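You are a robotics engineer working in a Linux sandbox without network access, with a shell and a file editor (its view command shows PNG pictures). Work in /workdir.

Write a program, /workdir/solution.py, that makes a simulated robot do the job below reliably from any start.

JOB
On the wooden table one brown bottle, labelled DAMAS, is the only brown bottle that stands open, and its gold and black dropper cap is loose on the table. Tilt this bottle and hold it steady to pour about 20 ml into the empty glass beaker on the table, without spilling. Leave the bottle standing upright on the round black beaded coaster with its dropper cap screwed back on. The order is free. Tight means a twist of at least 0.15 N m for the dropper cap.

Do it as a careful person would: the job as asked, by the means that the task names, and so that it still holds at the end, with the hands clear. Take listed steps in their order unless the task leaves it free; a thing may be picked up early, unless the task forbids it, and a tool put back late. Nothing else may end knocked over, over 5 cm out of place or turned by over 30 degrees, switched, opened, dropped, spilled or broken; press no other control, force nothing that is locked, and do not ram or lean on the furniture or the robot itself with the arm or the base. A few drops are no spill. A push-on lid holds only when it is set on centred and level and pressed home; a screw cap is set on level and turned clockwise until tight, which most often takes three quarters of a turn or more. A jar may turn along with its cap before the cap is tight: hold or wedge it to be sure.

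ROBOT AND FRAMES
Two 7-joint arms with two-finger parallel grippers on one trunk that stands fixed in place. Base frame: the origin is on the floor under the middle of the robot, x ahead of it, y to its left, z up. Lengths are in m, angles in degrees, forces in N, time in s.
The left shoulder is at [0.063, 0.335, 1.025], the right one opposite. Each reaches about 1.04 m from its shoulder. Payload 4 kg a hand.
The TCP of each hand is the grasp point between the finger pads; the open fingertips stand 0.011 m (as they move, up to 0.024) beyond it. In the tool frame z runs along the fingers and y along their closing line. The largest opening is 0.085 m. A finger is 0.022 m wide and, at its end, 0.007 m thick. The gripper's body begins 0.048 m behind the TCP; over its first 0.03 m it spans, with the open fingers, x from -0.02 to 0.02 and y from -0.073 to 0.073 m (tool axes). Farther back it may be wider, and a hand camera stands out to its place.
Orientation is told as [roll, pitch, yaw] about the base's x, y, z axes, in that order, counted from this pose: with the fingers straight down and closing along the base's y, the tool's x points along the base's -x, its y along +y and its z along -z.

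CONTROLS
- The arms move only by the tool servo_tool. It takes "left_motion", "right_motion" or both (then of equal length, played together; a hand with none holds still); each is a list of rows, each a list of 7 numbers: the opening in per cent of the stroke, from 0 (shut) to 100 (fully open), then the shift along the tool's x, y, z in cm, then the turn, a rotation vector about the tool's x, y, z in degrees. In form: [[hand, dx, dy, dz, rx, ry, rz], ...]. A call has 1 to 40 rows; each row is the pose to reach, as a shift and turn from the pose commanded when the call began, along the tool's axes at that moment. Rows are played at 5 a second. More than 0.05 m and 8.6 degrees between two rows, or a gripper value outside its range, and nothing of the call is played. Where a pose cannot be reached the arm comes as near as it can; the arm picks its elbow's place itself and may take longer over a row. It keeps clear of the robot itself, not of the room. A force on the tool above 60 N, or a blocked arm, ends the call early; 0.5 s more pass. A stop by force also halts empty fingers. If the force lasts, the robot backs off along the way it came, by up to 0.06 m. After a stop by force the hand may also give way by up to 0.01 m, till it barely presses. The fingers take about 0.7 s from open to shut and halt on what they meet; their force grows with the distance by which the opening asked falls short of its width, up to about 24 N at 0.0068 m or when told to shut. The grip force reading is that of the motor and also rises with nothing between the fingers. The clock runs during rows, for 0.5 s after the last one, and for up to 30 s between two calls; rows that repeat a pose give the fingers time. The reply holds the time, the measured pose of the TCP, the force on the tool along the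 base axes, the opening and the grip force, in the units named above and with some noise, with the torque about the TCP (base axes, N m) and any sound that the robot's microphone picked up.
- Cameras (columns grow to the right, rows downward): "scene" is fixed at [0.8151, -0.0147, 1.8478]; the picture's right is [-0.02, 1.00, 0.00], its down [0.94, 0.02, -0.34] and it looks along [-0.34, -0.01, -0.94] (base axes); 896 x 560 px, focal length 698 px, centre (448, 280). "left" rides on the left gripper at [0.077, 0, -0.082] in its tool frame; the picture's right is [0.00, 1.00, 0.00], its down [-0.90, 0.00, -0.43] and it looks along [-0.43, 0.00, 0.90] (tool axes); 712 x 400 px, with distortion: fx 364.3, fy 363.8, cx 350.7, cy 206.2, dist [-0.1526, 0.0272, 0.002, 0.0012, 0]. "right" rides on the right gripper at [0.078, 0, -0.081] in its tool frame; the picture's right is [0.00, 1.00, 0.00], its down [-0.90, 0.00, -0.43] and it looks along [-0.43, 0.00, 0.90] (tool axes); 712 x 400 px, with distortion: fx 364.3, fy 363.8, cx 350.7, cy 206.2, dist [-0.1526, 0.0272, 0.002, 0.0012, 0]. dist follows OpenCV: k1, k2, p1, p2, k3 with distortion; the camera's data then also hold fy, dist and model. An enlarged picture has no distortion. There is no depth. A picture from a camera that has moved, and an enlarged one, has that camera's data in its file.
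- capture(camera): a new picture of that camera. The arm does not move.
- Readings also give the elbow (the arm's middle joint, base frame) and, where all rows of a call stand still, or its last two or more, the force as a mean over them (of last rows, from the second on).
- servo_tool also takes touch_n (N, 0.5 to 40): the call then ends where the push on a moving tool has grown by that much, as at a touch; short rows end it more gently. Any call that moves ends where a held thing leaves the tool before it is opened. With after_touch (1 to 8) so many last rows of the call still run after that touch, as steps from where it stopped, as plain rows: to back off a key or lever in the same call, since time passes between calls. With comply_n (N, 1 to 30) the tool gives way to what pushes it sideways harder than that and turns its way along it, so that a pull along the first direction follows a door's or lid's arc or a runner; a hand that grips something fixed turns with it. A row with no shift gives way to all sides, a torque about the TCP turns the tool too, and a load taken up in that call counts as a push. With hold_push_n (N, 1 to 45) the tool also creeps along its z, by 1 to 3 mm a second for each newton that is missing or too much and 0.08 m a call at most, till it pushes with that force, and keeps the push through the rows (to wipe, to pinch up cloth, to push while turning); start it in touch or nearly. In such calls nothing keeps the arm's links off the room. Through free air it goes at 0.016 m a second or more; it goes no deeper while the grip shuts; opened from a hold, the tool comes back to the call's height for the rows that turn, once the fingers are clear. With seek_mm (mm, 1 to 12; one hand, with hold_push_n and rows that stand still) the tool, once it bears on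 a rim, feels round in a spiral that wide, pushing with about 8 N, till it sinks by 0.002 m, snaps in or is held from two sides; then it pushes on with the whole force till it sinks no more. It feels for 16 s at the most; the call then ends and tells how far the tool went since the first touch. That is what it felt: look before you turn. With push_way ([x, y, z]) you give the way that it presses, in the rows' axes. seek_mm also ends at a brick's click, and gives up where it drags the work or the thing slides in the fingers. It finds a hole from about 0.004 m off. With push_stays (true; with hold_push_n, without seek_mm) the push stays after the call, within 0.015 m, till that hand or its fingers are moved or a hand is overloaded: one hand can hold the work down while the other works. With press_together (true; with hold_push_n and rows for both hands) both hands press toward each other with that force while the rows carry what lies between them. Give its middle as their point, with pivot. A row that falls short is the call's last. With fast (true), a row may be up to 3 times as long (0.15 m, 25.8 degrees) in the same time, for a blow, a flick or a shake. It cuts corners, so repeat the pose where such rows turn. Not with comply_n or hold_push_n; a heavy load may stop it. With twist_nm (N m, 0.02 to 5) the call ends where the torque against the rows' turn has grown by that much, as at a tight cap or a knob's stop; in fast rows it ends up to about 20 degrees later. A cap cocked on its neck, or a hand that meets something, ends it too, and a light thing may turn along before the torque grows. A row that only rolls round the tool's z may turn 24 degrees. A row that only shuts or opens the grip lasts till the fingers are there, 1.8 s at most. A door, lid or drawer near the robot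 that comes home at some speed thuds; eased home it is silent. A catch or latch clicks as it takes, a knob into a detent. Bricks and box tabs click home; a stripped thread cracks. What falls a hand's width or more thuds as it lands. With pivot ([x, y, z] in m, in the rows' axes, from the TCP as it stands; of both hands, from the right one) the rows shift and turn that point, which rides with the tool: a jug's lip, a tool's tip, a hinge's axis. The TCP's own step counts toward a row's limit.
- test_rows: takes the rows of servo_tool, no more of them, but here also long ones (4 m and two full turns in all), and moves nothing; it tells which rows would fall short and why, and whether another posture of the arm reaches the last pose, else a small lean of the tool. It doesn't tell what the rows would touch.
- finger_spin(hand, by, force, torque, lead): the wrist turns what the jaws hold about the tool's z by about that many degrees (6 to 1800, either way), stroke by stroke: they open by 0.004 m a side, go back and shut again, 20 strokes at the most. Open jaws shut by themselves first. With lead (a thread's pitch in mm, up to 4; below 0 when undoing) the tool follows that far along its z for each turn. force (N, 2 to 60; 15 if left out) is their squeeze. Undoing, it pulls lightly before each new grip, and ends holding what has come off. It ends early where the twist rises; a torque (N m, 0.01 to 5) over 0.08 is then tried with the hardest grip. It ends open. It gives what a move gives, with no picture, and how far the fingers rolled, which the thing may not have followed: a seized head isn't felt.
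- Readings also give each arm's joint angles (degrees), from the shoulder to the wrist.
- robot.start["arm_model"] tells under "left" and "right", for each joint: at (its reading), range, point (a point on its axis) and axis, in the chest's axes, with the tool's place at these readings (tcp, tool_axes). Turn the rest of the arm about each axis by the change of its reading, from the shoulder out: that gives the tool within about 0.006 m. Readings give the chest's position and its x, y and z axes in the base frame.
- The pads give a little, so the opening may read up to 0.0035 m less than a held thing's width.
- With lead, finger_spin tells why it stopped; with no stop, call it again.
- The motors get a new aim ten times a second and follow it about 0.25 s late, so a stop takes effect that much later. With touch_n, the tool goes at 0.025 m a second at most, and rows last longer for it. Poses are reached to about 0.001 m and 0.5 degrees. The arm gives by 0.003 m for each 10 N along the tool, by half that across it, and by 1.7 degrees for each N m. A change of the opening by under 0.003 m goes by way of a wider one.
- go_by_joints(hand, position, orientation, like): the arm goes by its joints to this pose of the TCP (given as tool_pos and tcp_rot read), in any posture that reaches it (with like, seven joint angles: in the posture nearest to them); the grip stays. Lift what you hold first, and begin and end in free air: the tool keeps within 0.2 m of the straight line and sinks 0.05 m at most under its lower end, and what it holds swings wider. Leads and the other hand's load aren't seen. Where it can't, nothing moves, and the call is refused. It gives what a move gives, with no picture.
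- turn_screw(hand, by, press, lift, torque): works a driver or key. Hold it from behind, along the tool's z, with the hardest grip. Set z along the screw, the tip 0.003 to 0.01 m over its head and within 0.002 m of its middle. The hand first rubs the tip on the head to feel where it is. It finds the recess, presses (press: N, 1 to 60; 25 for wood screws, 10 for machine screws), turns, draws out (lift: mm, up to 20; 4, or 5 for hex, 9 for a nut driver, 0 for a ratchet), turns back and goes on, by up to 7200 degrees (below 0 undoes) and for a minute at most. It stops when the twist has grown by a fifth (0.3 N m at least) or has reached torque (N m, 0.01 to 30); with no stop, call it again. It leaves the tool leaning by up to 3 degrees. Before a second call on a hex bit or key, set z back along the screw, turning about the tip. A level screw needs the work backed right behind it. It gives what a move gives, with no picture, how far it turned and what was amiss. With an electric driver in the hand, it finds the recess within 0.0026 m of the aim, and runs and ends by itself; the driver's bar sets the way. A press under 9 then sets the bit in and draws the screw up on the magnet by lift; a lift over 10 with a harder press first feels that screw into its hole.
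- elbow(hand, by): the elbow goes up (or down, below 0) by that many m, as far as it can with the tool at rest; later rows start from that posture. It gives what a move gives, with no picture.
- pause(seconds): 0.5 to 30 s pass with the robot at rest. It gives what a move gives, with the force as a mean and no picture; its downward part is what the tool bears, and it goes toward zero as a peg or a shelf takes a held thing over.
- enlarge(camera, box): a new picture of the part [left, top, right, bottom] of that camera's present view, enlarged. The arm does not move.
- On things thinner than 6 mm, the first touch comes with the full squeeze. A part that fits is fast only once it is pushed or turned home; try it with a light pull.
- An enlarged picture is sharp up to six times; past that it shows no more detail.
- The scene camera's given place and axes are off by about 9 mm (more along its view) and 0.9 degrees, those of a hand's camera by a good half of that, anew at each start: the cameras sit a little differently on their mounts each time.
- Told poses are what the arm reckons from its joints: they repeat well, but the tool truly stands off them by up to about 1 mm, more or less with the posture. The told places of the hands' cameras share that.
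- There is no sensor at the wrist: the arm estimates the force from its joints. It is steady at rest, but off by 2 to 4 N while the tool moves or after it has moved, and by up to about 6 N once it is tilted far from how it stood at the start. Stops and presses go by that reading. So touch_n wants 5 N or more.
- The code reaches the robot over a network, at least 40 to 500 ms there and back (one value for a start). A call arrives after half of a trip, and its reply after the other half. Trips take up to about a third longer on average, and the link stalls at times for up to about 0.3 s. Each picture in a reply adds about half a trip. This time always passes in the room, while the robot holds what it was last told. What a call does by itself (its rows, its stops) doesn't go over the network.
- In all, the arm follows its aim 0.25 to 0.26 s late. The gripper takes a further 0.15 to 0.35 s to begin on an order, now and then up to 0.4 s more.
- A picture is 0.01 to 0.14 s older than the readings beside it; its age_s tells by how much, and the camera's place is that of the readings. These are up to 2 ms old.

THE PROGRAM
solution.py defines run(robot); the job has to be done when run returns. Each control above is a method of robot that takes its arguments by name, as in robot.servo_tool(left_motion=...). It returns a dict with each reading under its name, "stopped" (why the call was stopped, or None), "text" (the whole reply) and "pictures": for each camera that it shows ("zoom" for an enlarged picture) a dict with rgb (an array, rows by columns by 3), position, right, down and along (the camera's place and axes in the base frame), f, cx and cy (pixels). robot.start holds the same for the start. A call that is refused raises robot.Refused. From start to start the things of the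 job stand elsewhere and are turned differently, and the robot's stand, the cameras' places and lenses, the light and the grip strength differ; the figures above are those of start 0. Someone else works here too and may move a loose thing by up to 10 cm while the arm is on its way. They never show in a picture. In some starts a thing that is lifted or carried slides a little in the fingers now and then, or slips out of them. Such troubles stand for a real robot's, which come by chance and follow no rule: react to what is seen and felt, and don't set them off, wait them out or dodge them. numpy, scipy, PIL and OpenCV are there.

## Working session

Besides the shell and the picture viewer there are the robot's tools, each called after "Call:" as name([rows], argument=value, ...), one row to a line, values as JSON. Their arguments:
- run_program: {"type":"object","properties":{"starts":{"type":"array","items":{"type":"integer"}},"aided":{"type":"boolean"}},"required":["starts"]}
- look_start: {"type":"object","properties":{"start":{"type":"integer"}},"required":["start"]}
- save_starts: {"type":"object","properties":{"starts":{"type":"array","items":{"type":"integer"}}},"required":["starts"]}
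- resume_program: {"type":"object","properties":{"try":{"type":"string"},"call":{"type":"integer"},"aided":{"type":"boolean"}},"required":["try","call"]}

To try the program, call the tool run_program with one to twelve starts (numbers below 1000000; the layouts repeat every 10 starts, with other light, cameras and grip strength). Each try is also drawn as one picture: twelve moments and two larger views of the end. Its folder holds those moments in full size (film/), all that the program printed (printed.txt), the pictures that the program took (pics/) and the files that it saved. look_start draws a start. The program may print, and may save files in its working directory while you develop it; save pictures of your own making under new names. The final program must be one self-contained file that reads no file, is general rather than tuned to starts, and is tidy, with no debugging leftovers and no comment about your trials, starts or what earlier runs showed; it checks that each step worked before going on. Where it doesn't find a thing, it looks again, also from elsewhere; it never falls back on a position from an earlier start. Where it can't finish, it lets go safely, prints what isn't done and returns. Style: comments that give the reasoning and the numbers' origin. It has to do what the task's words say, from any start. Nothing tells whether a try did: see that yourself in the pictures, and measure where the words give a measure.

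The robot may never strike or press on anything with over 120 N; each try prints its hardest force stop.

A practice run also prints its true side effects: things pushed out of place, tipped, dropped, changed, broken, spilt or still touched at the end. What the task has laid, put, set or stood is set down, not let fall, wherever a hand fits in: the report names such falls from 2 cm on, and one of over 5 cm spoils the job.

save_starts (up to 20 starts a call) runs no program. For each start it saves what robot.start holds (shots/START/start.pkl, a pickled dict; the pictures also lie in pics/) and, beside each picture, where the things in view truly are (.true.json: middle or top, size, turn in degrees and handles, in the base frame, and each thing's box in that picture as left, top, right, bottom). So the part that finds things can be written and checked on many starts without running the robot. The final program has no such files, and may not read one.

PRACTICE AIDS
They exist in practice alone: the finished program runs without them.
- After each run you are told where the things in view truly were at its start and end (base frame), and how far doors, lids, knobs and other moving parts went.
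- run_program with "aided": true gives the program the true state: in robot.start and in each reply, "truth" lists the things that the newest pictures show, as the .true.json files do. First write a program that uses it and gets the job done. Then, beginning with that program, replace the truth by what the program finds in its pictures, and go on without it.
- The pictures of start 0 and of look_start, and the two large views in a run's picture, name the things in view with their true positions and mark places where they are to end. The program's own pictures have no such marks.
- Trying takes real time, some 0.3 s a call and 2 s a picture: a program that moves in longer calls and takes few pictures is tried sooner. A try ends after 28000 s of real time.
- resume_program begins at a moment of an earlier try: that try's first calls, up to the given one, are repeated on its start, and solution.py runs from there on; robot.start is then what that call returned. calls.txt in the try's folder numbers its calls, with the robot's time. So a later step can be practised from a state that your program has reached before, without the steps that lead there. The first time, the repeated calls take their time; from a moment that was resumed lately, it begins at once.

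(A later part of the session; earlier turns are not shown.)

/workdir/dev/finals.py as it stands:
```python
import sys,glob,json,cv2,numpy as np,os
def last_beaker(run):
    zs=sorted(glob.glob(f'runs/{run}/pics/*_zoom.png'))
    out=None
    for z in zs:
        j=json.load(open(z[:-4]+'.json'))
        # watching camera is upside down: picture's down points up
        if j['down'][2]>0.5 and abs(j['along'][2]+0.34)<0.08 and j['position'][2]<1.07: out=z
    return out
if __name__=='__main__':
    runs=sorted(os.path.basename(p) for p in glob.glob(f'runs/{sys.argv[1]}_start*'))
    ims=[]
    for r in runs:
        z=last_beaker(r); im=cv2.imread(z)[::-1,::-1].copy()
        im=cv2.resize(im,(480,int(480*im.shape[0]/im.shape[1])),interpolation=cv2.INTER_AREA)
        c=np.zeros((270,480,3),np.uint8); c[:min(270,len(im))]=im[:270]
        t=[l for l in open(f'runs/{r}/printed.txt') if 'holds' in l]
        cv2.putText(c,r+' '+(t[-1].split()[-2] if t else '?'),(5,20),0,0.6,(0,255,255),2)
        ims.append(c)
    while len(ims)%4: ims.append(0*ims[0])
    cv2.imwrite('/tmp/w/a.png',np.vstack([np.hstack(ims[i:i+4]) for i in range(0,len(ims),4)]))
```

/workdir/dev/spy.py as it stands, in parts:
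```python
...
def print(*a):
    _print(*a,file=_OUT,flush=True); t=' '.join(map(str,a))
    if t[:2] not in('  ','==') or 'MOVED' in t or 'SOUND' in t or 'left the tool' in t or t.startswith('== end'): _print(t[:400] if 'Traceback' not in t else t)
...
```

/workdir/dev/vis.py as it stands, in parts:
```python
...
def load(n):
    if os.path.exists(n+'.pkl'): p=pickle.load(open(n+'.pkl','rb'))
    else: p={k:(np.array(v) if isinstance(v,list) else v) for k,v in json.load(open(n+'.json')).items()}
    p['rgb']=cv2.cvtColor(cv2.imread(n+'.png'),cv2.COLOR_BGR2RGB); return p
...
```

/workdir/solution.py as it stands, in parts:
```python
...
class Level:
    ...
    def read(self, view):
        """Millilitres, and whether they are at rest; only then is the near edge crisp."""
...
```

Call:
run_program(starts=[640870,29511,815262,377093,702944,146385,983726,524607,268458,431979,77343,659126])

```text
start 640870: the program ran to its end; ended at 410 s after 213 calls; force stops 0; side effects: none; picture: runs/035_start640870/film.png
truly, at the start (base frame, m): dropper bottle middle [0.77, 0.05, 1.003], turned -90.0 degrees; glass beaker middle [0.679, -0.158, 0.977], turned -172.0 degrees; beaded black coaster middle [0.601, -0.026, 0.951], turned 81.0 degrees; dropper cap middle [0.677, 0.11, 0.955], turned -90.0 degrees
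truly, at the end (base frame, m): dropper bottle middle [0.601, -0.024, 1.01], turned -72.0 degrees; glass beaker middle [0.679, -0.158, 0.977], turned -172.0 degrees; beaded black coaster middle [0.601, -0.026, 0.951], turned 81.0 degrees; dropper cap middle [0.601, -0.024, 1.031], turned 39.0 degrees; short plastic pipette middle [0.833, -0.244, 0.945], turned 16.0 degrees; long glass funnel middle [0.915, -0.151, 1.043], turned -90.0 degrees; small glass funnel middle [0.925, -0.089, 0.985], turned -90.0 degrees; short plastic pipette middle [0.876, -0.247, 0.945], turned 6.0 degrees
The beaker holds about 20 ml.
Done: the bottle stands capped on the coaster.

start 29511: the program ran to its end; ended at 366 s after 221 calls; force stops 0; side effects: none; picture: runs/035_start29511/film.png
truly, at the start (base frame, m): dropper bottle middle [0.667, 0.172, 1.003], turned -86.0 degrees; glass beaker middle [0.81, -0.1, 0.977], turned -90.0 degrees; beaded black coaster middle [0.602, -0.055, 0.951], turned 91.0 degrees; dropper cap middle [0.677, 0.11, 0.955], turned -90.0 degrees
truly, at the end (base frame, m): dropper bottle middle [0.604, -0.052, 1.01], turned -72.0 degrees; glass beaker middle [0.81, -0.1, 0.977], turned -90.0 degrees; beaded black coaster middle [0.602, -0.055, 0.951], turned 91.0 degrees; dropper cap middle [0.604, -0.052, 1.031], turned 57.0 degrees; short plastic pipette middle [0.833, -0.244, 0.945], turned 16.0 degrees; long glass funnel middle [0.915, -0.151, 1.043], turned -90.0 degrees; short plastic pipette middle [0.876, -0.247, 0.945], turned 6.0 degrees; small glass funnel middle [0.925, -0.089, 0.985], turned -90.0 degrees
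The beaker holds about 20 ml.
Done: the bottle stands capped on the coaster.

start 815262: the program ran to its end; ended at 394 s after 211 calls; force stops 0; side effects: none; picture: runs/035_start815262/film.png
truly, at the start (base frame, m): dropper bottle middle [0.77, 0.1, 1.003], turned -90.0 degrees; glass beaker middle [0.81, -0.05, 0.977], turned -90.0 degrees; beaded black coaster middle [0.602, -0.007, 0.951], turned 6.0 degrees; dropper cap middle [0.677, 0.16, 0.955], turned -90.0 degrees
truly, at the end (base frame, m): dropper bottle middle [0.601, -0.005, 1.01], turned -78.0 degrees; glass beaker middle [0.81, -0.05, 0.977], turned -90.0 degrees; beaded black coaster middle [0.602, -0.007, 0.951], turned 6.0 degrees; dropper cap middle [0.601, -0.005, 1.031], turned 28.0 degrees; short plastic pipette middle [0.833, -0.194, 0.945], turned 16.0 degrees; long glass funnel middle [0.915, -0.101, 1.043], turned -90.0 degrees; short plastic pipette middle [0.876, -0.197, 0.945], turned 6.0 degrees; small glass funnel middle [0.925, -0.039, 0.985], turned -90.0 degrees
The beaker holds about 21 ml.
Done: the bottle stands capped on the coaster.

start 377093: the program ran to its end; ended at 361 s after 215 calls; force stops 0; side effects: none; picture: runs/035_start377093/film.png
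truly, at the start (base frame, m): dropper bottle middle [0.77, 0.05, 1.003], turned -90.0 degrees; glass beaker middle [0.81, -0.1, 0.977], turned -90.0 degrees; beaded black coaster middle [0.633, -0.05, 0.951], turned 84.0 degrees; dropper cap middle [0.677, 0.11, 0.955], turned -90.0 degrees
truly, at the end (base frame, m): dropper bottle middle [0.632, -0.048, 1.01], turned -72.0 degrees; glass beaker middle [0.81, -0.1, 0.977], turned -90.0 degrees; beaded black coaster middle [0.633, -0.05, 0.951], turned 84.0 degrees; dropper cap middle [0.632, -0.048, 1.031], turned 57.0 degrees; short plastic pipette middle [0.833, -0.244, 0.945], turned 16.0 degrees; long glass funnel middle [0.915, -0.151, 1.043], turned -90.0 degrees; short plastic pipette middle [0.876, -0.247, 0.945], turned 6.0 degrees; small glass funnel middle [0.925, -0.089, 0.985], turned -90.0 degrees; small glass funnel middle [0.856, 0.166, 0.985], turned -90.0 degrees
The beaker holds about 20 ml.
Done: the bottle stands capped on the coaster.

start 702944: the program ran to its end; ended at 489 s after 288 calls; force stops 0; side effects: none; picture: runs/035_start702944/film.png
truly, at the start (base frame, m): dropper bottle middle [0.676, 0.074, 1.003], turned -27.0 degrees; glass beaker middle [0.86, -0.05, 0.977], turned -90.0 degrees; beaded black coaster middle [0.683, -0.062, 0.951], turned -72.0 degrees; dropper cap middle [0.727, 0.16, 0.955], turned -90.0 degrees
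truly, at the end (base frame, m): dropper bottle middle [0.683, -0.06, 1.01], turned -27.0 degrees; glass beaker middle [0.86, -0.05, 0.977], turned -90.0 degrees; beaded black coaster middle [0.683, -0.062, 0.951], turned -72.0 degrees; dropper cap middle [0.683, -0.06, 1.031], turned 17.0 degrees; short plastic pipette middle [0.883, -0.194, 0.945], turned 16.0 degrees; short plastic pipette middle [0.926, -0.197, 0.945], turned 6.0 degrees; long glass funnel middle [0.965, -0.101, 1.043], turned -90.0 degrees; small glass funnel middle [0.975, -0.039, 0.985], turned -90.0 degrees
Trying again, as the bottle has slipped in the right hand.
The beaker holds about 19 ml.
Done: the bottle stands capped on the coaster.

start 146385: the program ran to its end; ended at 455 s after 236 calls; force stops 0; side effects: none; picture: runs/035_start146385/film.png
truly, at the start (base frame, m): dropper bottle middle [0.638, 0.15, 1.003], turned -19.0 degrees; glass beaker middle [0.647, -0.253, 0.977], turned -175.0 degrees; beaded black coaster middle [0.682, -0.127, 0.951], turned -90.0 degrees; dropper cap middle [0.677, 0.06, 0.955], turned -90.0 degrees
truly, at the end (base frame, m): dropper bottle middle [0.681, -0.124, 1.01], turned -2.0 degrees; glass beaker middle [0.647, -0.253, 0.977], turned -175.0 degrees; beaded black coaster middle [0.682, -0.127, 0.951], turned -90.0 degrees; dropper cap middle [0.681, -0.124, 1.031], turned 5.0 degrees; short plastic pipette middle [0.833, -0.294, 0.945], turned 16.0 degrees; long glass funnel middle [0.915, -0.201, 1.043], turned -90.0 degrees; small glass funnel middle [0.925, -0.139, 0.985], turned -90.0 degrees; short plastic pipette middle [0.876, -0.297, 0.945], turned 6.0 degrees; small glass funnel middle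 [0.856, 0.116, 0.985], turned -90.0 degrees; short plastic pipette middle [0.8, 0.181, 0.945], turned 178.0 degrees
The beaker holds about 21 ml.
Done: the bottle stands capped on the coaster.

start 983726: the program ran to its end; ended at 360 s after 217 calls; force stops 0; side effects: none; picture: runs/035_start983726/film.png
truly, at the start (base frame, m): dropper bottle middle [0.634, 0.081, 1.003], turned -47.0 degrees; glass beaker middle [0.81, -0.05, 0.977], turned -90.0 degrees; beaded black coaster middle [0.602, -0.064, 0.951], turned 2.0 degrees; dropper cap middle [0.677, 0.16, 0.955], turned -90.0 degrees
truly, at the end (base frame, m): dropper bottle middle [0.601, -0.062, 1.01], turned -72.0 degrees; glass beaker middle [0.81, -0.05, 0.977], turned -90.0 degrees; beaded black coaster middle [0.602, -0.064, 0.951], turned 2.0 degrees; dropper cap middle [0.601, -0.062, 1.031], turned 10.0 degrees; short plastic pipette middle [0.833, -0.194, 0.945], turned 16.0 degrees; short plastic pipette middle [0.876, -0.197, 0.945], turned 6.0 degrees; long glass funnel middle [0.915, -0.101, 1.043], turned -90.0 degrees; small glass funnel middle [0.925, -0.039, 0.985], turned -90.0 degrees
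The beaker holds about 20 ml.
Done: the bottle stands capped on the coaster.

start 524607: the program ran to its end; ended at 419 s after 208 calls; force stops 0; side effects: none; picture: runs/035_start524607/film.png
truly, at the start (base frame, m): dropper bottle middle [0.82, 0.05, 1.003], turned -90.0 degrees; glass beaker middle [0.86, -0.1, 0.977], turned -90.0 degrees; beaded black coaster middle [0.678, -0.088, 0.951], turned 8.0 degrees
truly, at the end (base frame, m): dropper bottle middle [0.677, -0.087, 1.01], turned -72.0 degrees; glass beaker middle [0.86, -0.1, 0.977], turned -90.0 degrees; beaded black coaster middle [0.678, -0.088, 0.951], turned 8.0 degrees; dropper cap middle [0.677, -0.087, 1.031], turned 40.0 degrees; short plastic pipette middle [0.883, -0.244, 0.945], turned 16.0 degrees; short plastic pipette middle [0.926, -0.247, 0.945], turned 6.0 degrees; long glass funnel middle [0.965, -0.151, 1.043], turned -90.0 degrees; small glass funnel middle [0.975, -0.089, 0.985], turned -90.0 degrees
The beaker holds about 19 ml.
Done: the bottle stands capped on the coaster.

start 268458: the program ran to its end; ended at 431 s after 220 calls; force stops 0; side effects: none; picture: runs/035_start268458/film.png
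truly, at the start (base frame, m): dropper bottle middle [0.82, 0.05, 1.003], turned -90.0 degrees; glass beaker middle [0.716, -0.202, 0.977], turned -65.0 degrees; beaded black coaster middle [0.66, -0.061, 0.951], turned 70.0 degrees; dropper cap middle [0.727, 0.11, 0.955], turned -90.0 degrees
truly, at the end (base frame, m): dropper bottle middle [0.659, -0.059, 1.01], turned -75.0 degrees; glass beaker middle [0.716, -0.202, 0.977], turned -65.0 degrees; beaded black coaster middle [0.66, -0.061, 0.951], turned 70.0 degrees; dropper cap middle [0.659, -0.059, 1.031], turned 42.0 degrees; short plastic pipette middle [0.883, -0.244, 0.945], turned 16.0 degrees; long glass funnel middle [0.965, -0.151, 1.043], turned -90.0 degrees; short plastic pipette middle [0.926, -0.247, 0.945], turned 6.0 degrees; small glass funnel middle [0.975, -0.089, 0.985], turned -90.0 degrees
The beaker holds about 21 ml.
Done: the bottle stands capped on the coaster.

start 431979: the program ran to its end; ended at 367 s after 214 calls; force stops 0; side effects: none; picture: runs/035_start431979/film.png
truly, at the start (base frame, m): dropper bottle middle [0.688, 0.051, 1.003], turned -159.0 degrees; glass beaker middle [0.86, -0.1, 0.977], turned -90.0 degrees; beaded black coaster middle [0.673, -0.1, 0.951], turned 6.0 degrees
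truly, at the end (base frame, m): dropper bottle middle [0.67, -0.099, 1.01], turned 163.0 degrees; glass beaker middle [0.86, -0.1, 0.977], turned -90.0 degrees; beaded black coaster middle [0.673, -0.1, 0.951], turned 6.0 degrees; dropper cap middle [0.67, -0.099, 1.031], turned 32.0 degrees; short plastic pipette middle [0.883, -0.244, 0.945], turned 16.0 degrees; short plastic pipette middle [0.926, -0.247, 0.945], turned 6.0 degrees; long glass funnel middle [0.965, -0.151, 1.043], turned -90.0 degrees; small glass funnel middle [0.975, -0.089, 0.985], turned -90.0 degrees
The beaker holds about 20 ml.
Done: the bottle stands capped on the coaster.

start 77343: the program ran to its end; ended at 379 s after 205 calls; force stops 0; side effects: none; picture: runs/035_start77343/film.png
truly, at the start (base frame, m): dropper bottle middle [0.77, 0.05, 1.003], turned -90.0 degrees; glass beaker middle [0.81, -0.1, 0.977], turned -90.0 degrees; beaded black coaster middle [0.633, -0.05, 0.951], turned 84.0 degrees; dropper cap middle [0.677, 0.11, 0.955], turned -90.0 degrees
truly, at the end (base frame, m): dropper bottle middle [0.634, -0.048, 1.01], turned -75.0 degrees; glass beaker middle [0.81, -0.1, 0.977], turned -90.0 degrees; beaded black coaster middle [0.633, -0.05, 0.951], turned 84.0 degrees; dropper cap middle [0.634, -0.048, 1.031], turned 35.0 degrees; short plastic pipette middle [0.833, -0.244, 0.945], turned 16.0 degrees; long glass funnel middle [0.915, -0.151, 1.043], turned -90.0 degrees; short plastic pipette middle [0.876, -0.247, 0.945], turned 6.0 degrees; small glass funnel middle [0.925, -0.089, 0.985], turned -90.0 degrees; small glass funnel middle [0.856, 0.166, 0.985], turned -90.0 degrees
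The beaker holds about 19 ml.
Done: the bottle stands capped on the coaster.

start 659126: the program ran to its end; ended at 442 s after 248 calls; force stops 0; side effects: none; picture: runs/035_start659126/film.png
truly, at the start (base frame, m): dropper bottle middle [0.634, 0.081, 1.003], turned -47.0 degrees; glass beaker middle [0.81, -0.05, 0.977], turned -90.0 degrees; beaded black coaster middle [0.602, -0.064, 0.951], turned 2.0 degrees; dropper cap middle [0.677, 0.16, 0.955], turned -90.0 degrees
truly, at the end (base frame, m): dropper bottle middle [0.601, -0.063, 1.01], turned -51.0 degrees; glass beaker middle [0.81, -0.05, 0.977], turned -90.0 degrees; beaded black coaster middle [0.602, -0.064, 0.951], turned 2.0 degrees; dropper cap middle [0.601, -0.063, 1.031], turned 49.0 degrees; short plastic pipette middle [0.833, -0.194, 0.945], turned 16.0 degrees; short plastic pipette middle [0.876, -0.197, 0.945], turned 6.0 degrees; long glass funnel middle [0.915, -0.101, 1.043], turned -90.0 degrees; small glass funnel middle [0.925, -0.039, 0.985], turned -90.0 degrees
The beaker holds about 20 ml.
Done: the bottle stands capped on the coaster.
```

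```bash
cd /workdir && cmp solution.py runs/035_start659126/solution.py && echo same && python3 dev/finals.py 035 && python3 - <<'E'
import glob,json,os,cv2,numpy as np
ims=[]
for d in sorted(glob.glob('runs/035_start*')):
    n=0
    for z in sorted(glob.glob(d+'/pics/*_zoom.json')):
        j=json.load(open(z))
        if j['position'][2]>1.29 and j['down'][2]<-0.7 and j['along'][1]>0.5: n+=1
    print(os.path.basename(d),'cap measured',n,'spins',open(d+'/calls.txt').read().count('finger_spin'))
    f=sorted(glob.glob(d+'/pics/*_right.png'),key=lambda f:int(os.path.basename(f).split('_')[0]))[-1]
    im=cv2.imread(f)[0:400,200:516].copy(); cv2.putText(im,os.path.basename(d)[9:],(4,18),0,0.6,(0,255,255),2); ims.append(im)
cv2.imwrite('/tmp/w/b.png',np.vstack([np.hstack(ims[i:i+6]) for i in range(0,12,6)]))
E
```

```text
same
035_start146385 cap measured 1 spins 1
035_start268458 cap measured 1 spins 1
035_start29511 cap measured 1 spins 1
035_start377093 cap measured 1 spins 1
035_start431979 cap measured 1 spins 1
035_start524607 cap measured 1 spins 1
035_start640870 cap measured 1 spins 1
035_start659126 cap measured 1 spins 1
035_start702944 cap measured 1 spins 1
035_start77343 cap measured 1 spins 1
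035_start815262 cap measured 1 spins 1
035_start983726 cap measured 1 spins 1
```

View /tmp/w/a.png

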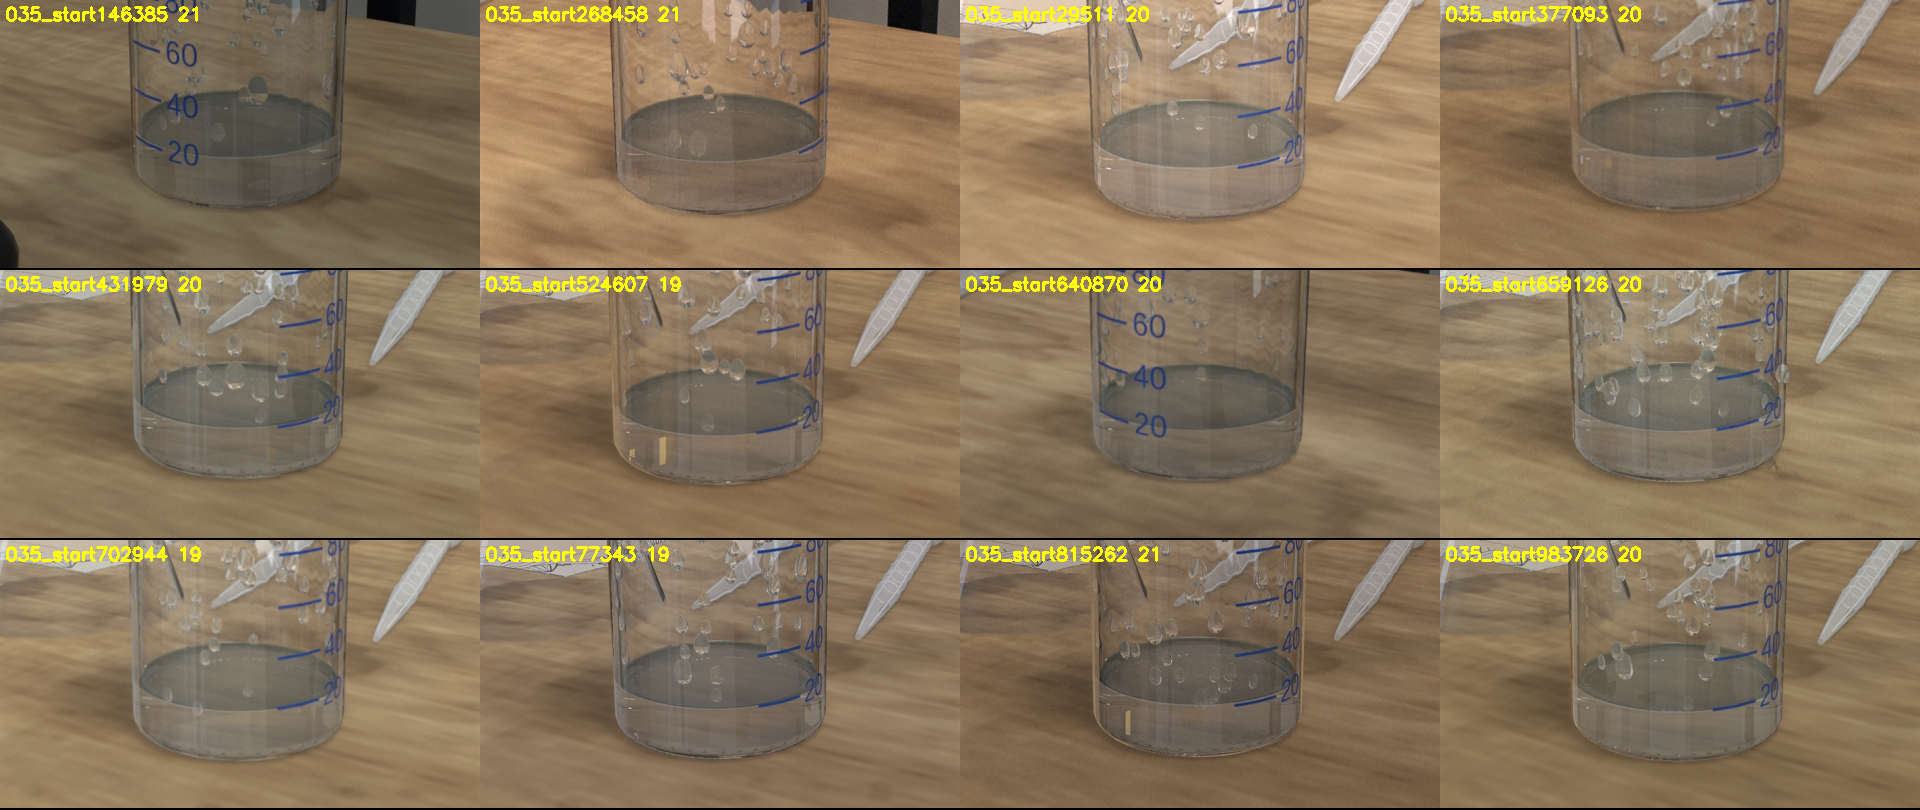

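View /tmp/w/b.png

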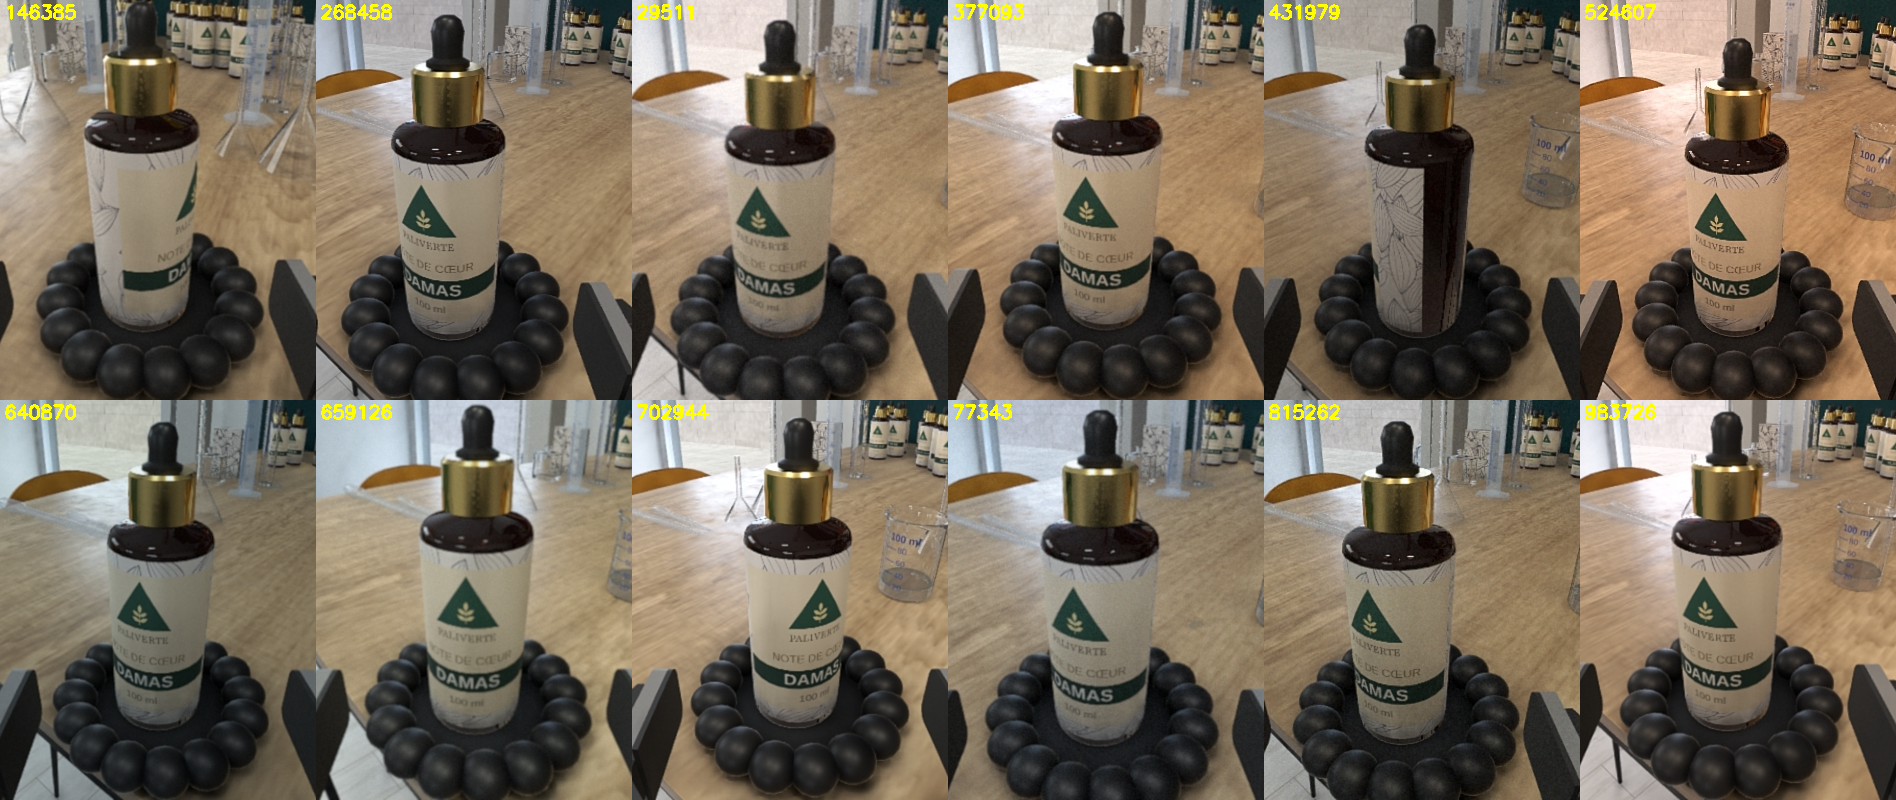

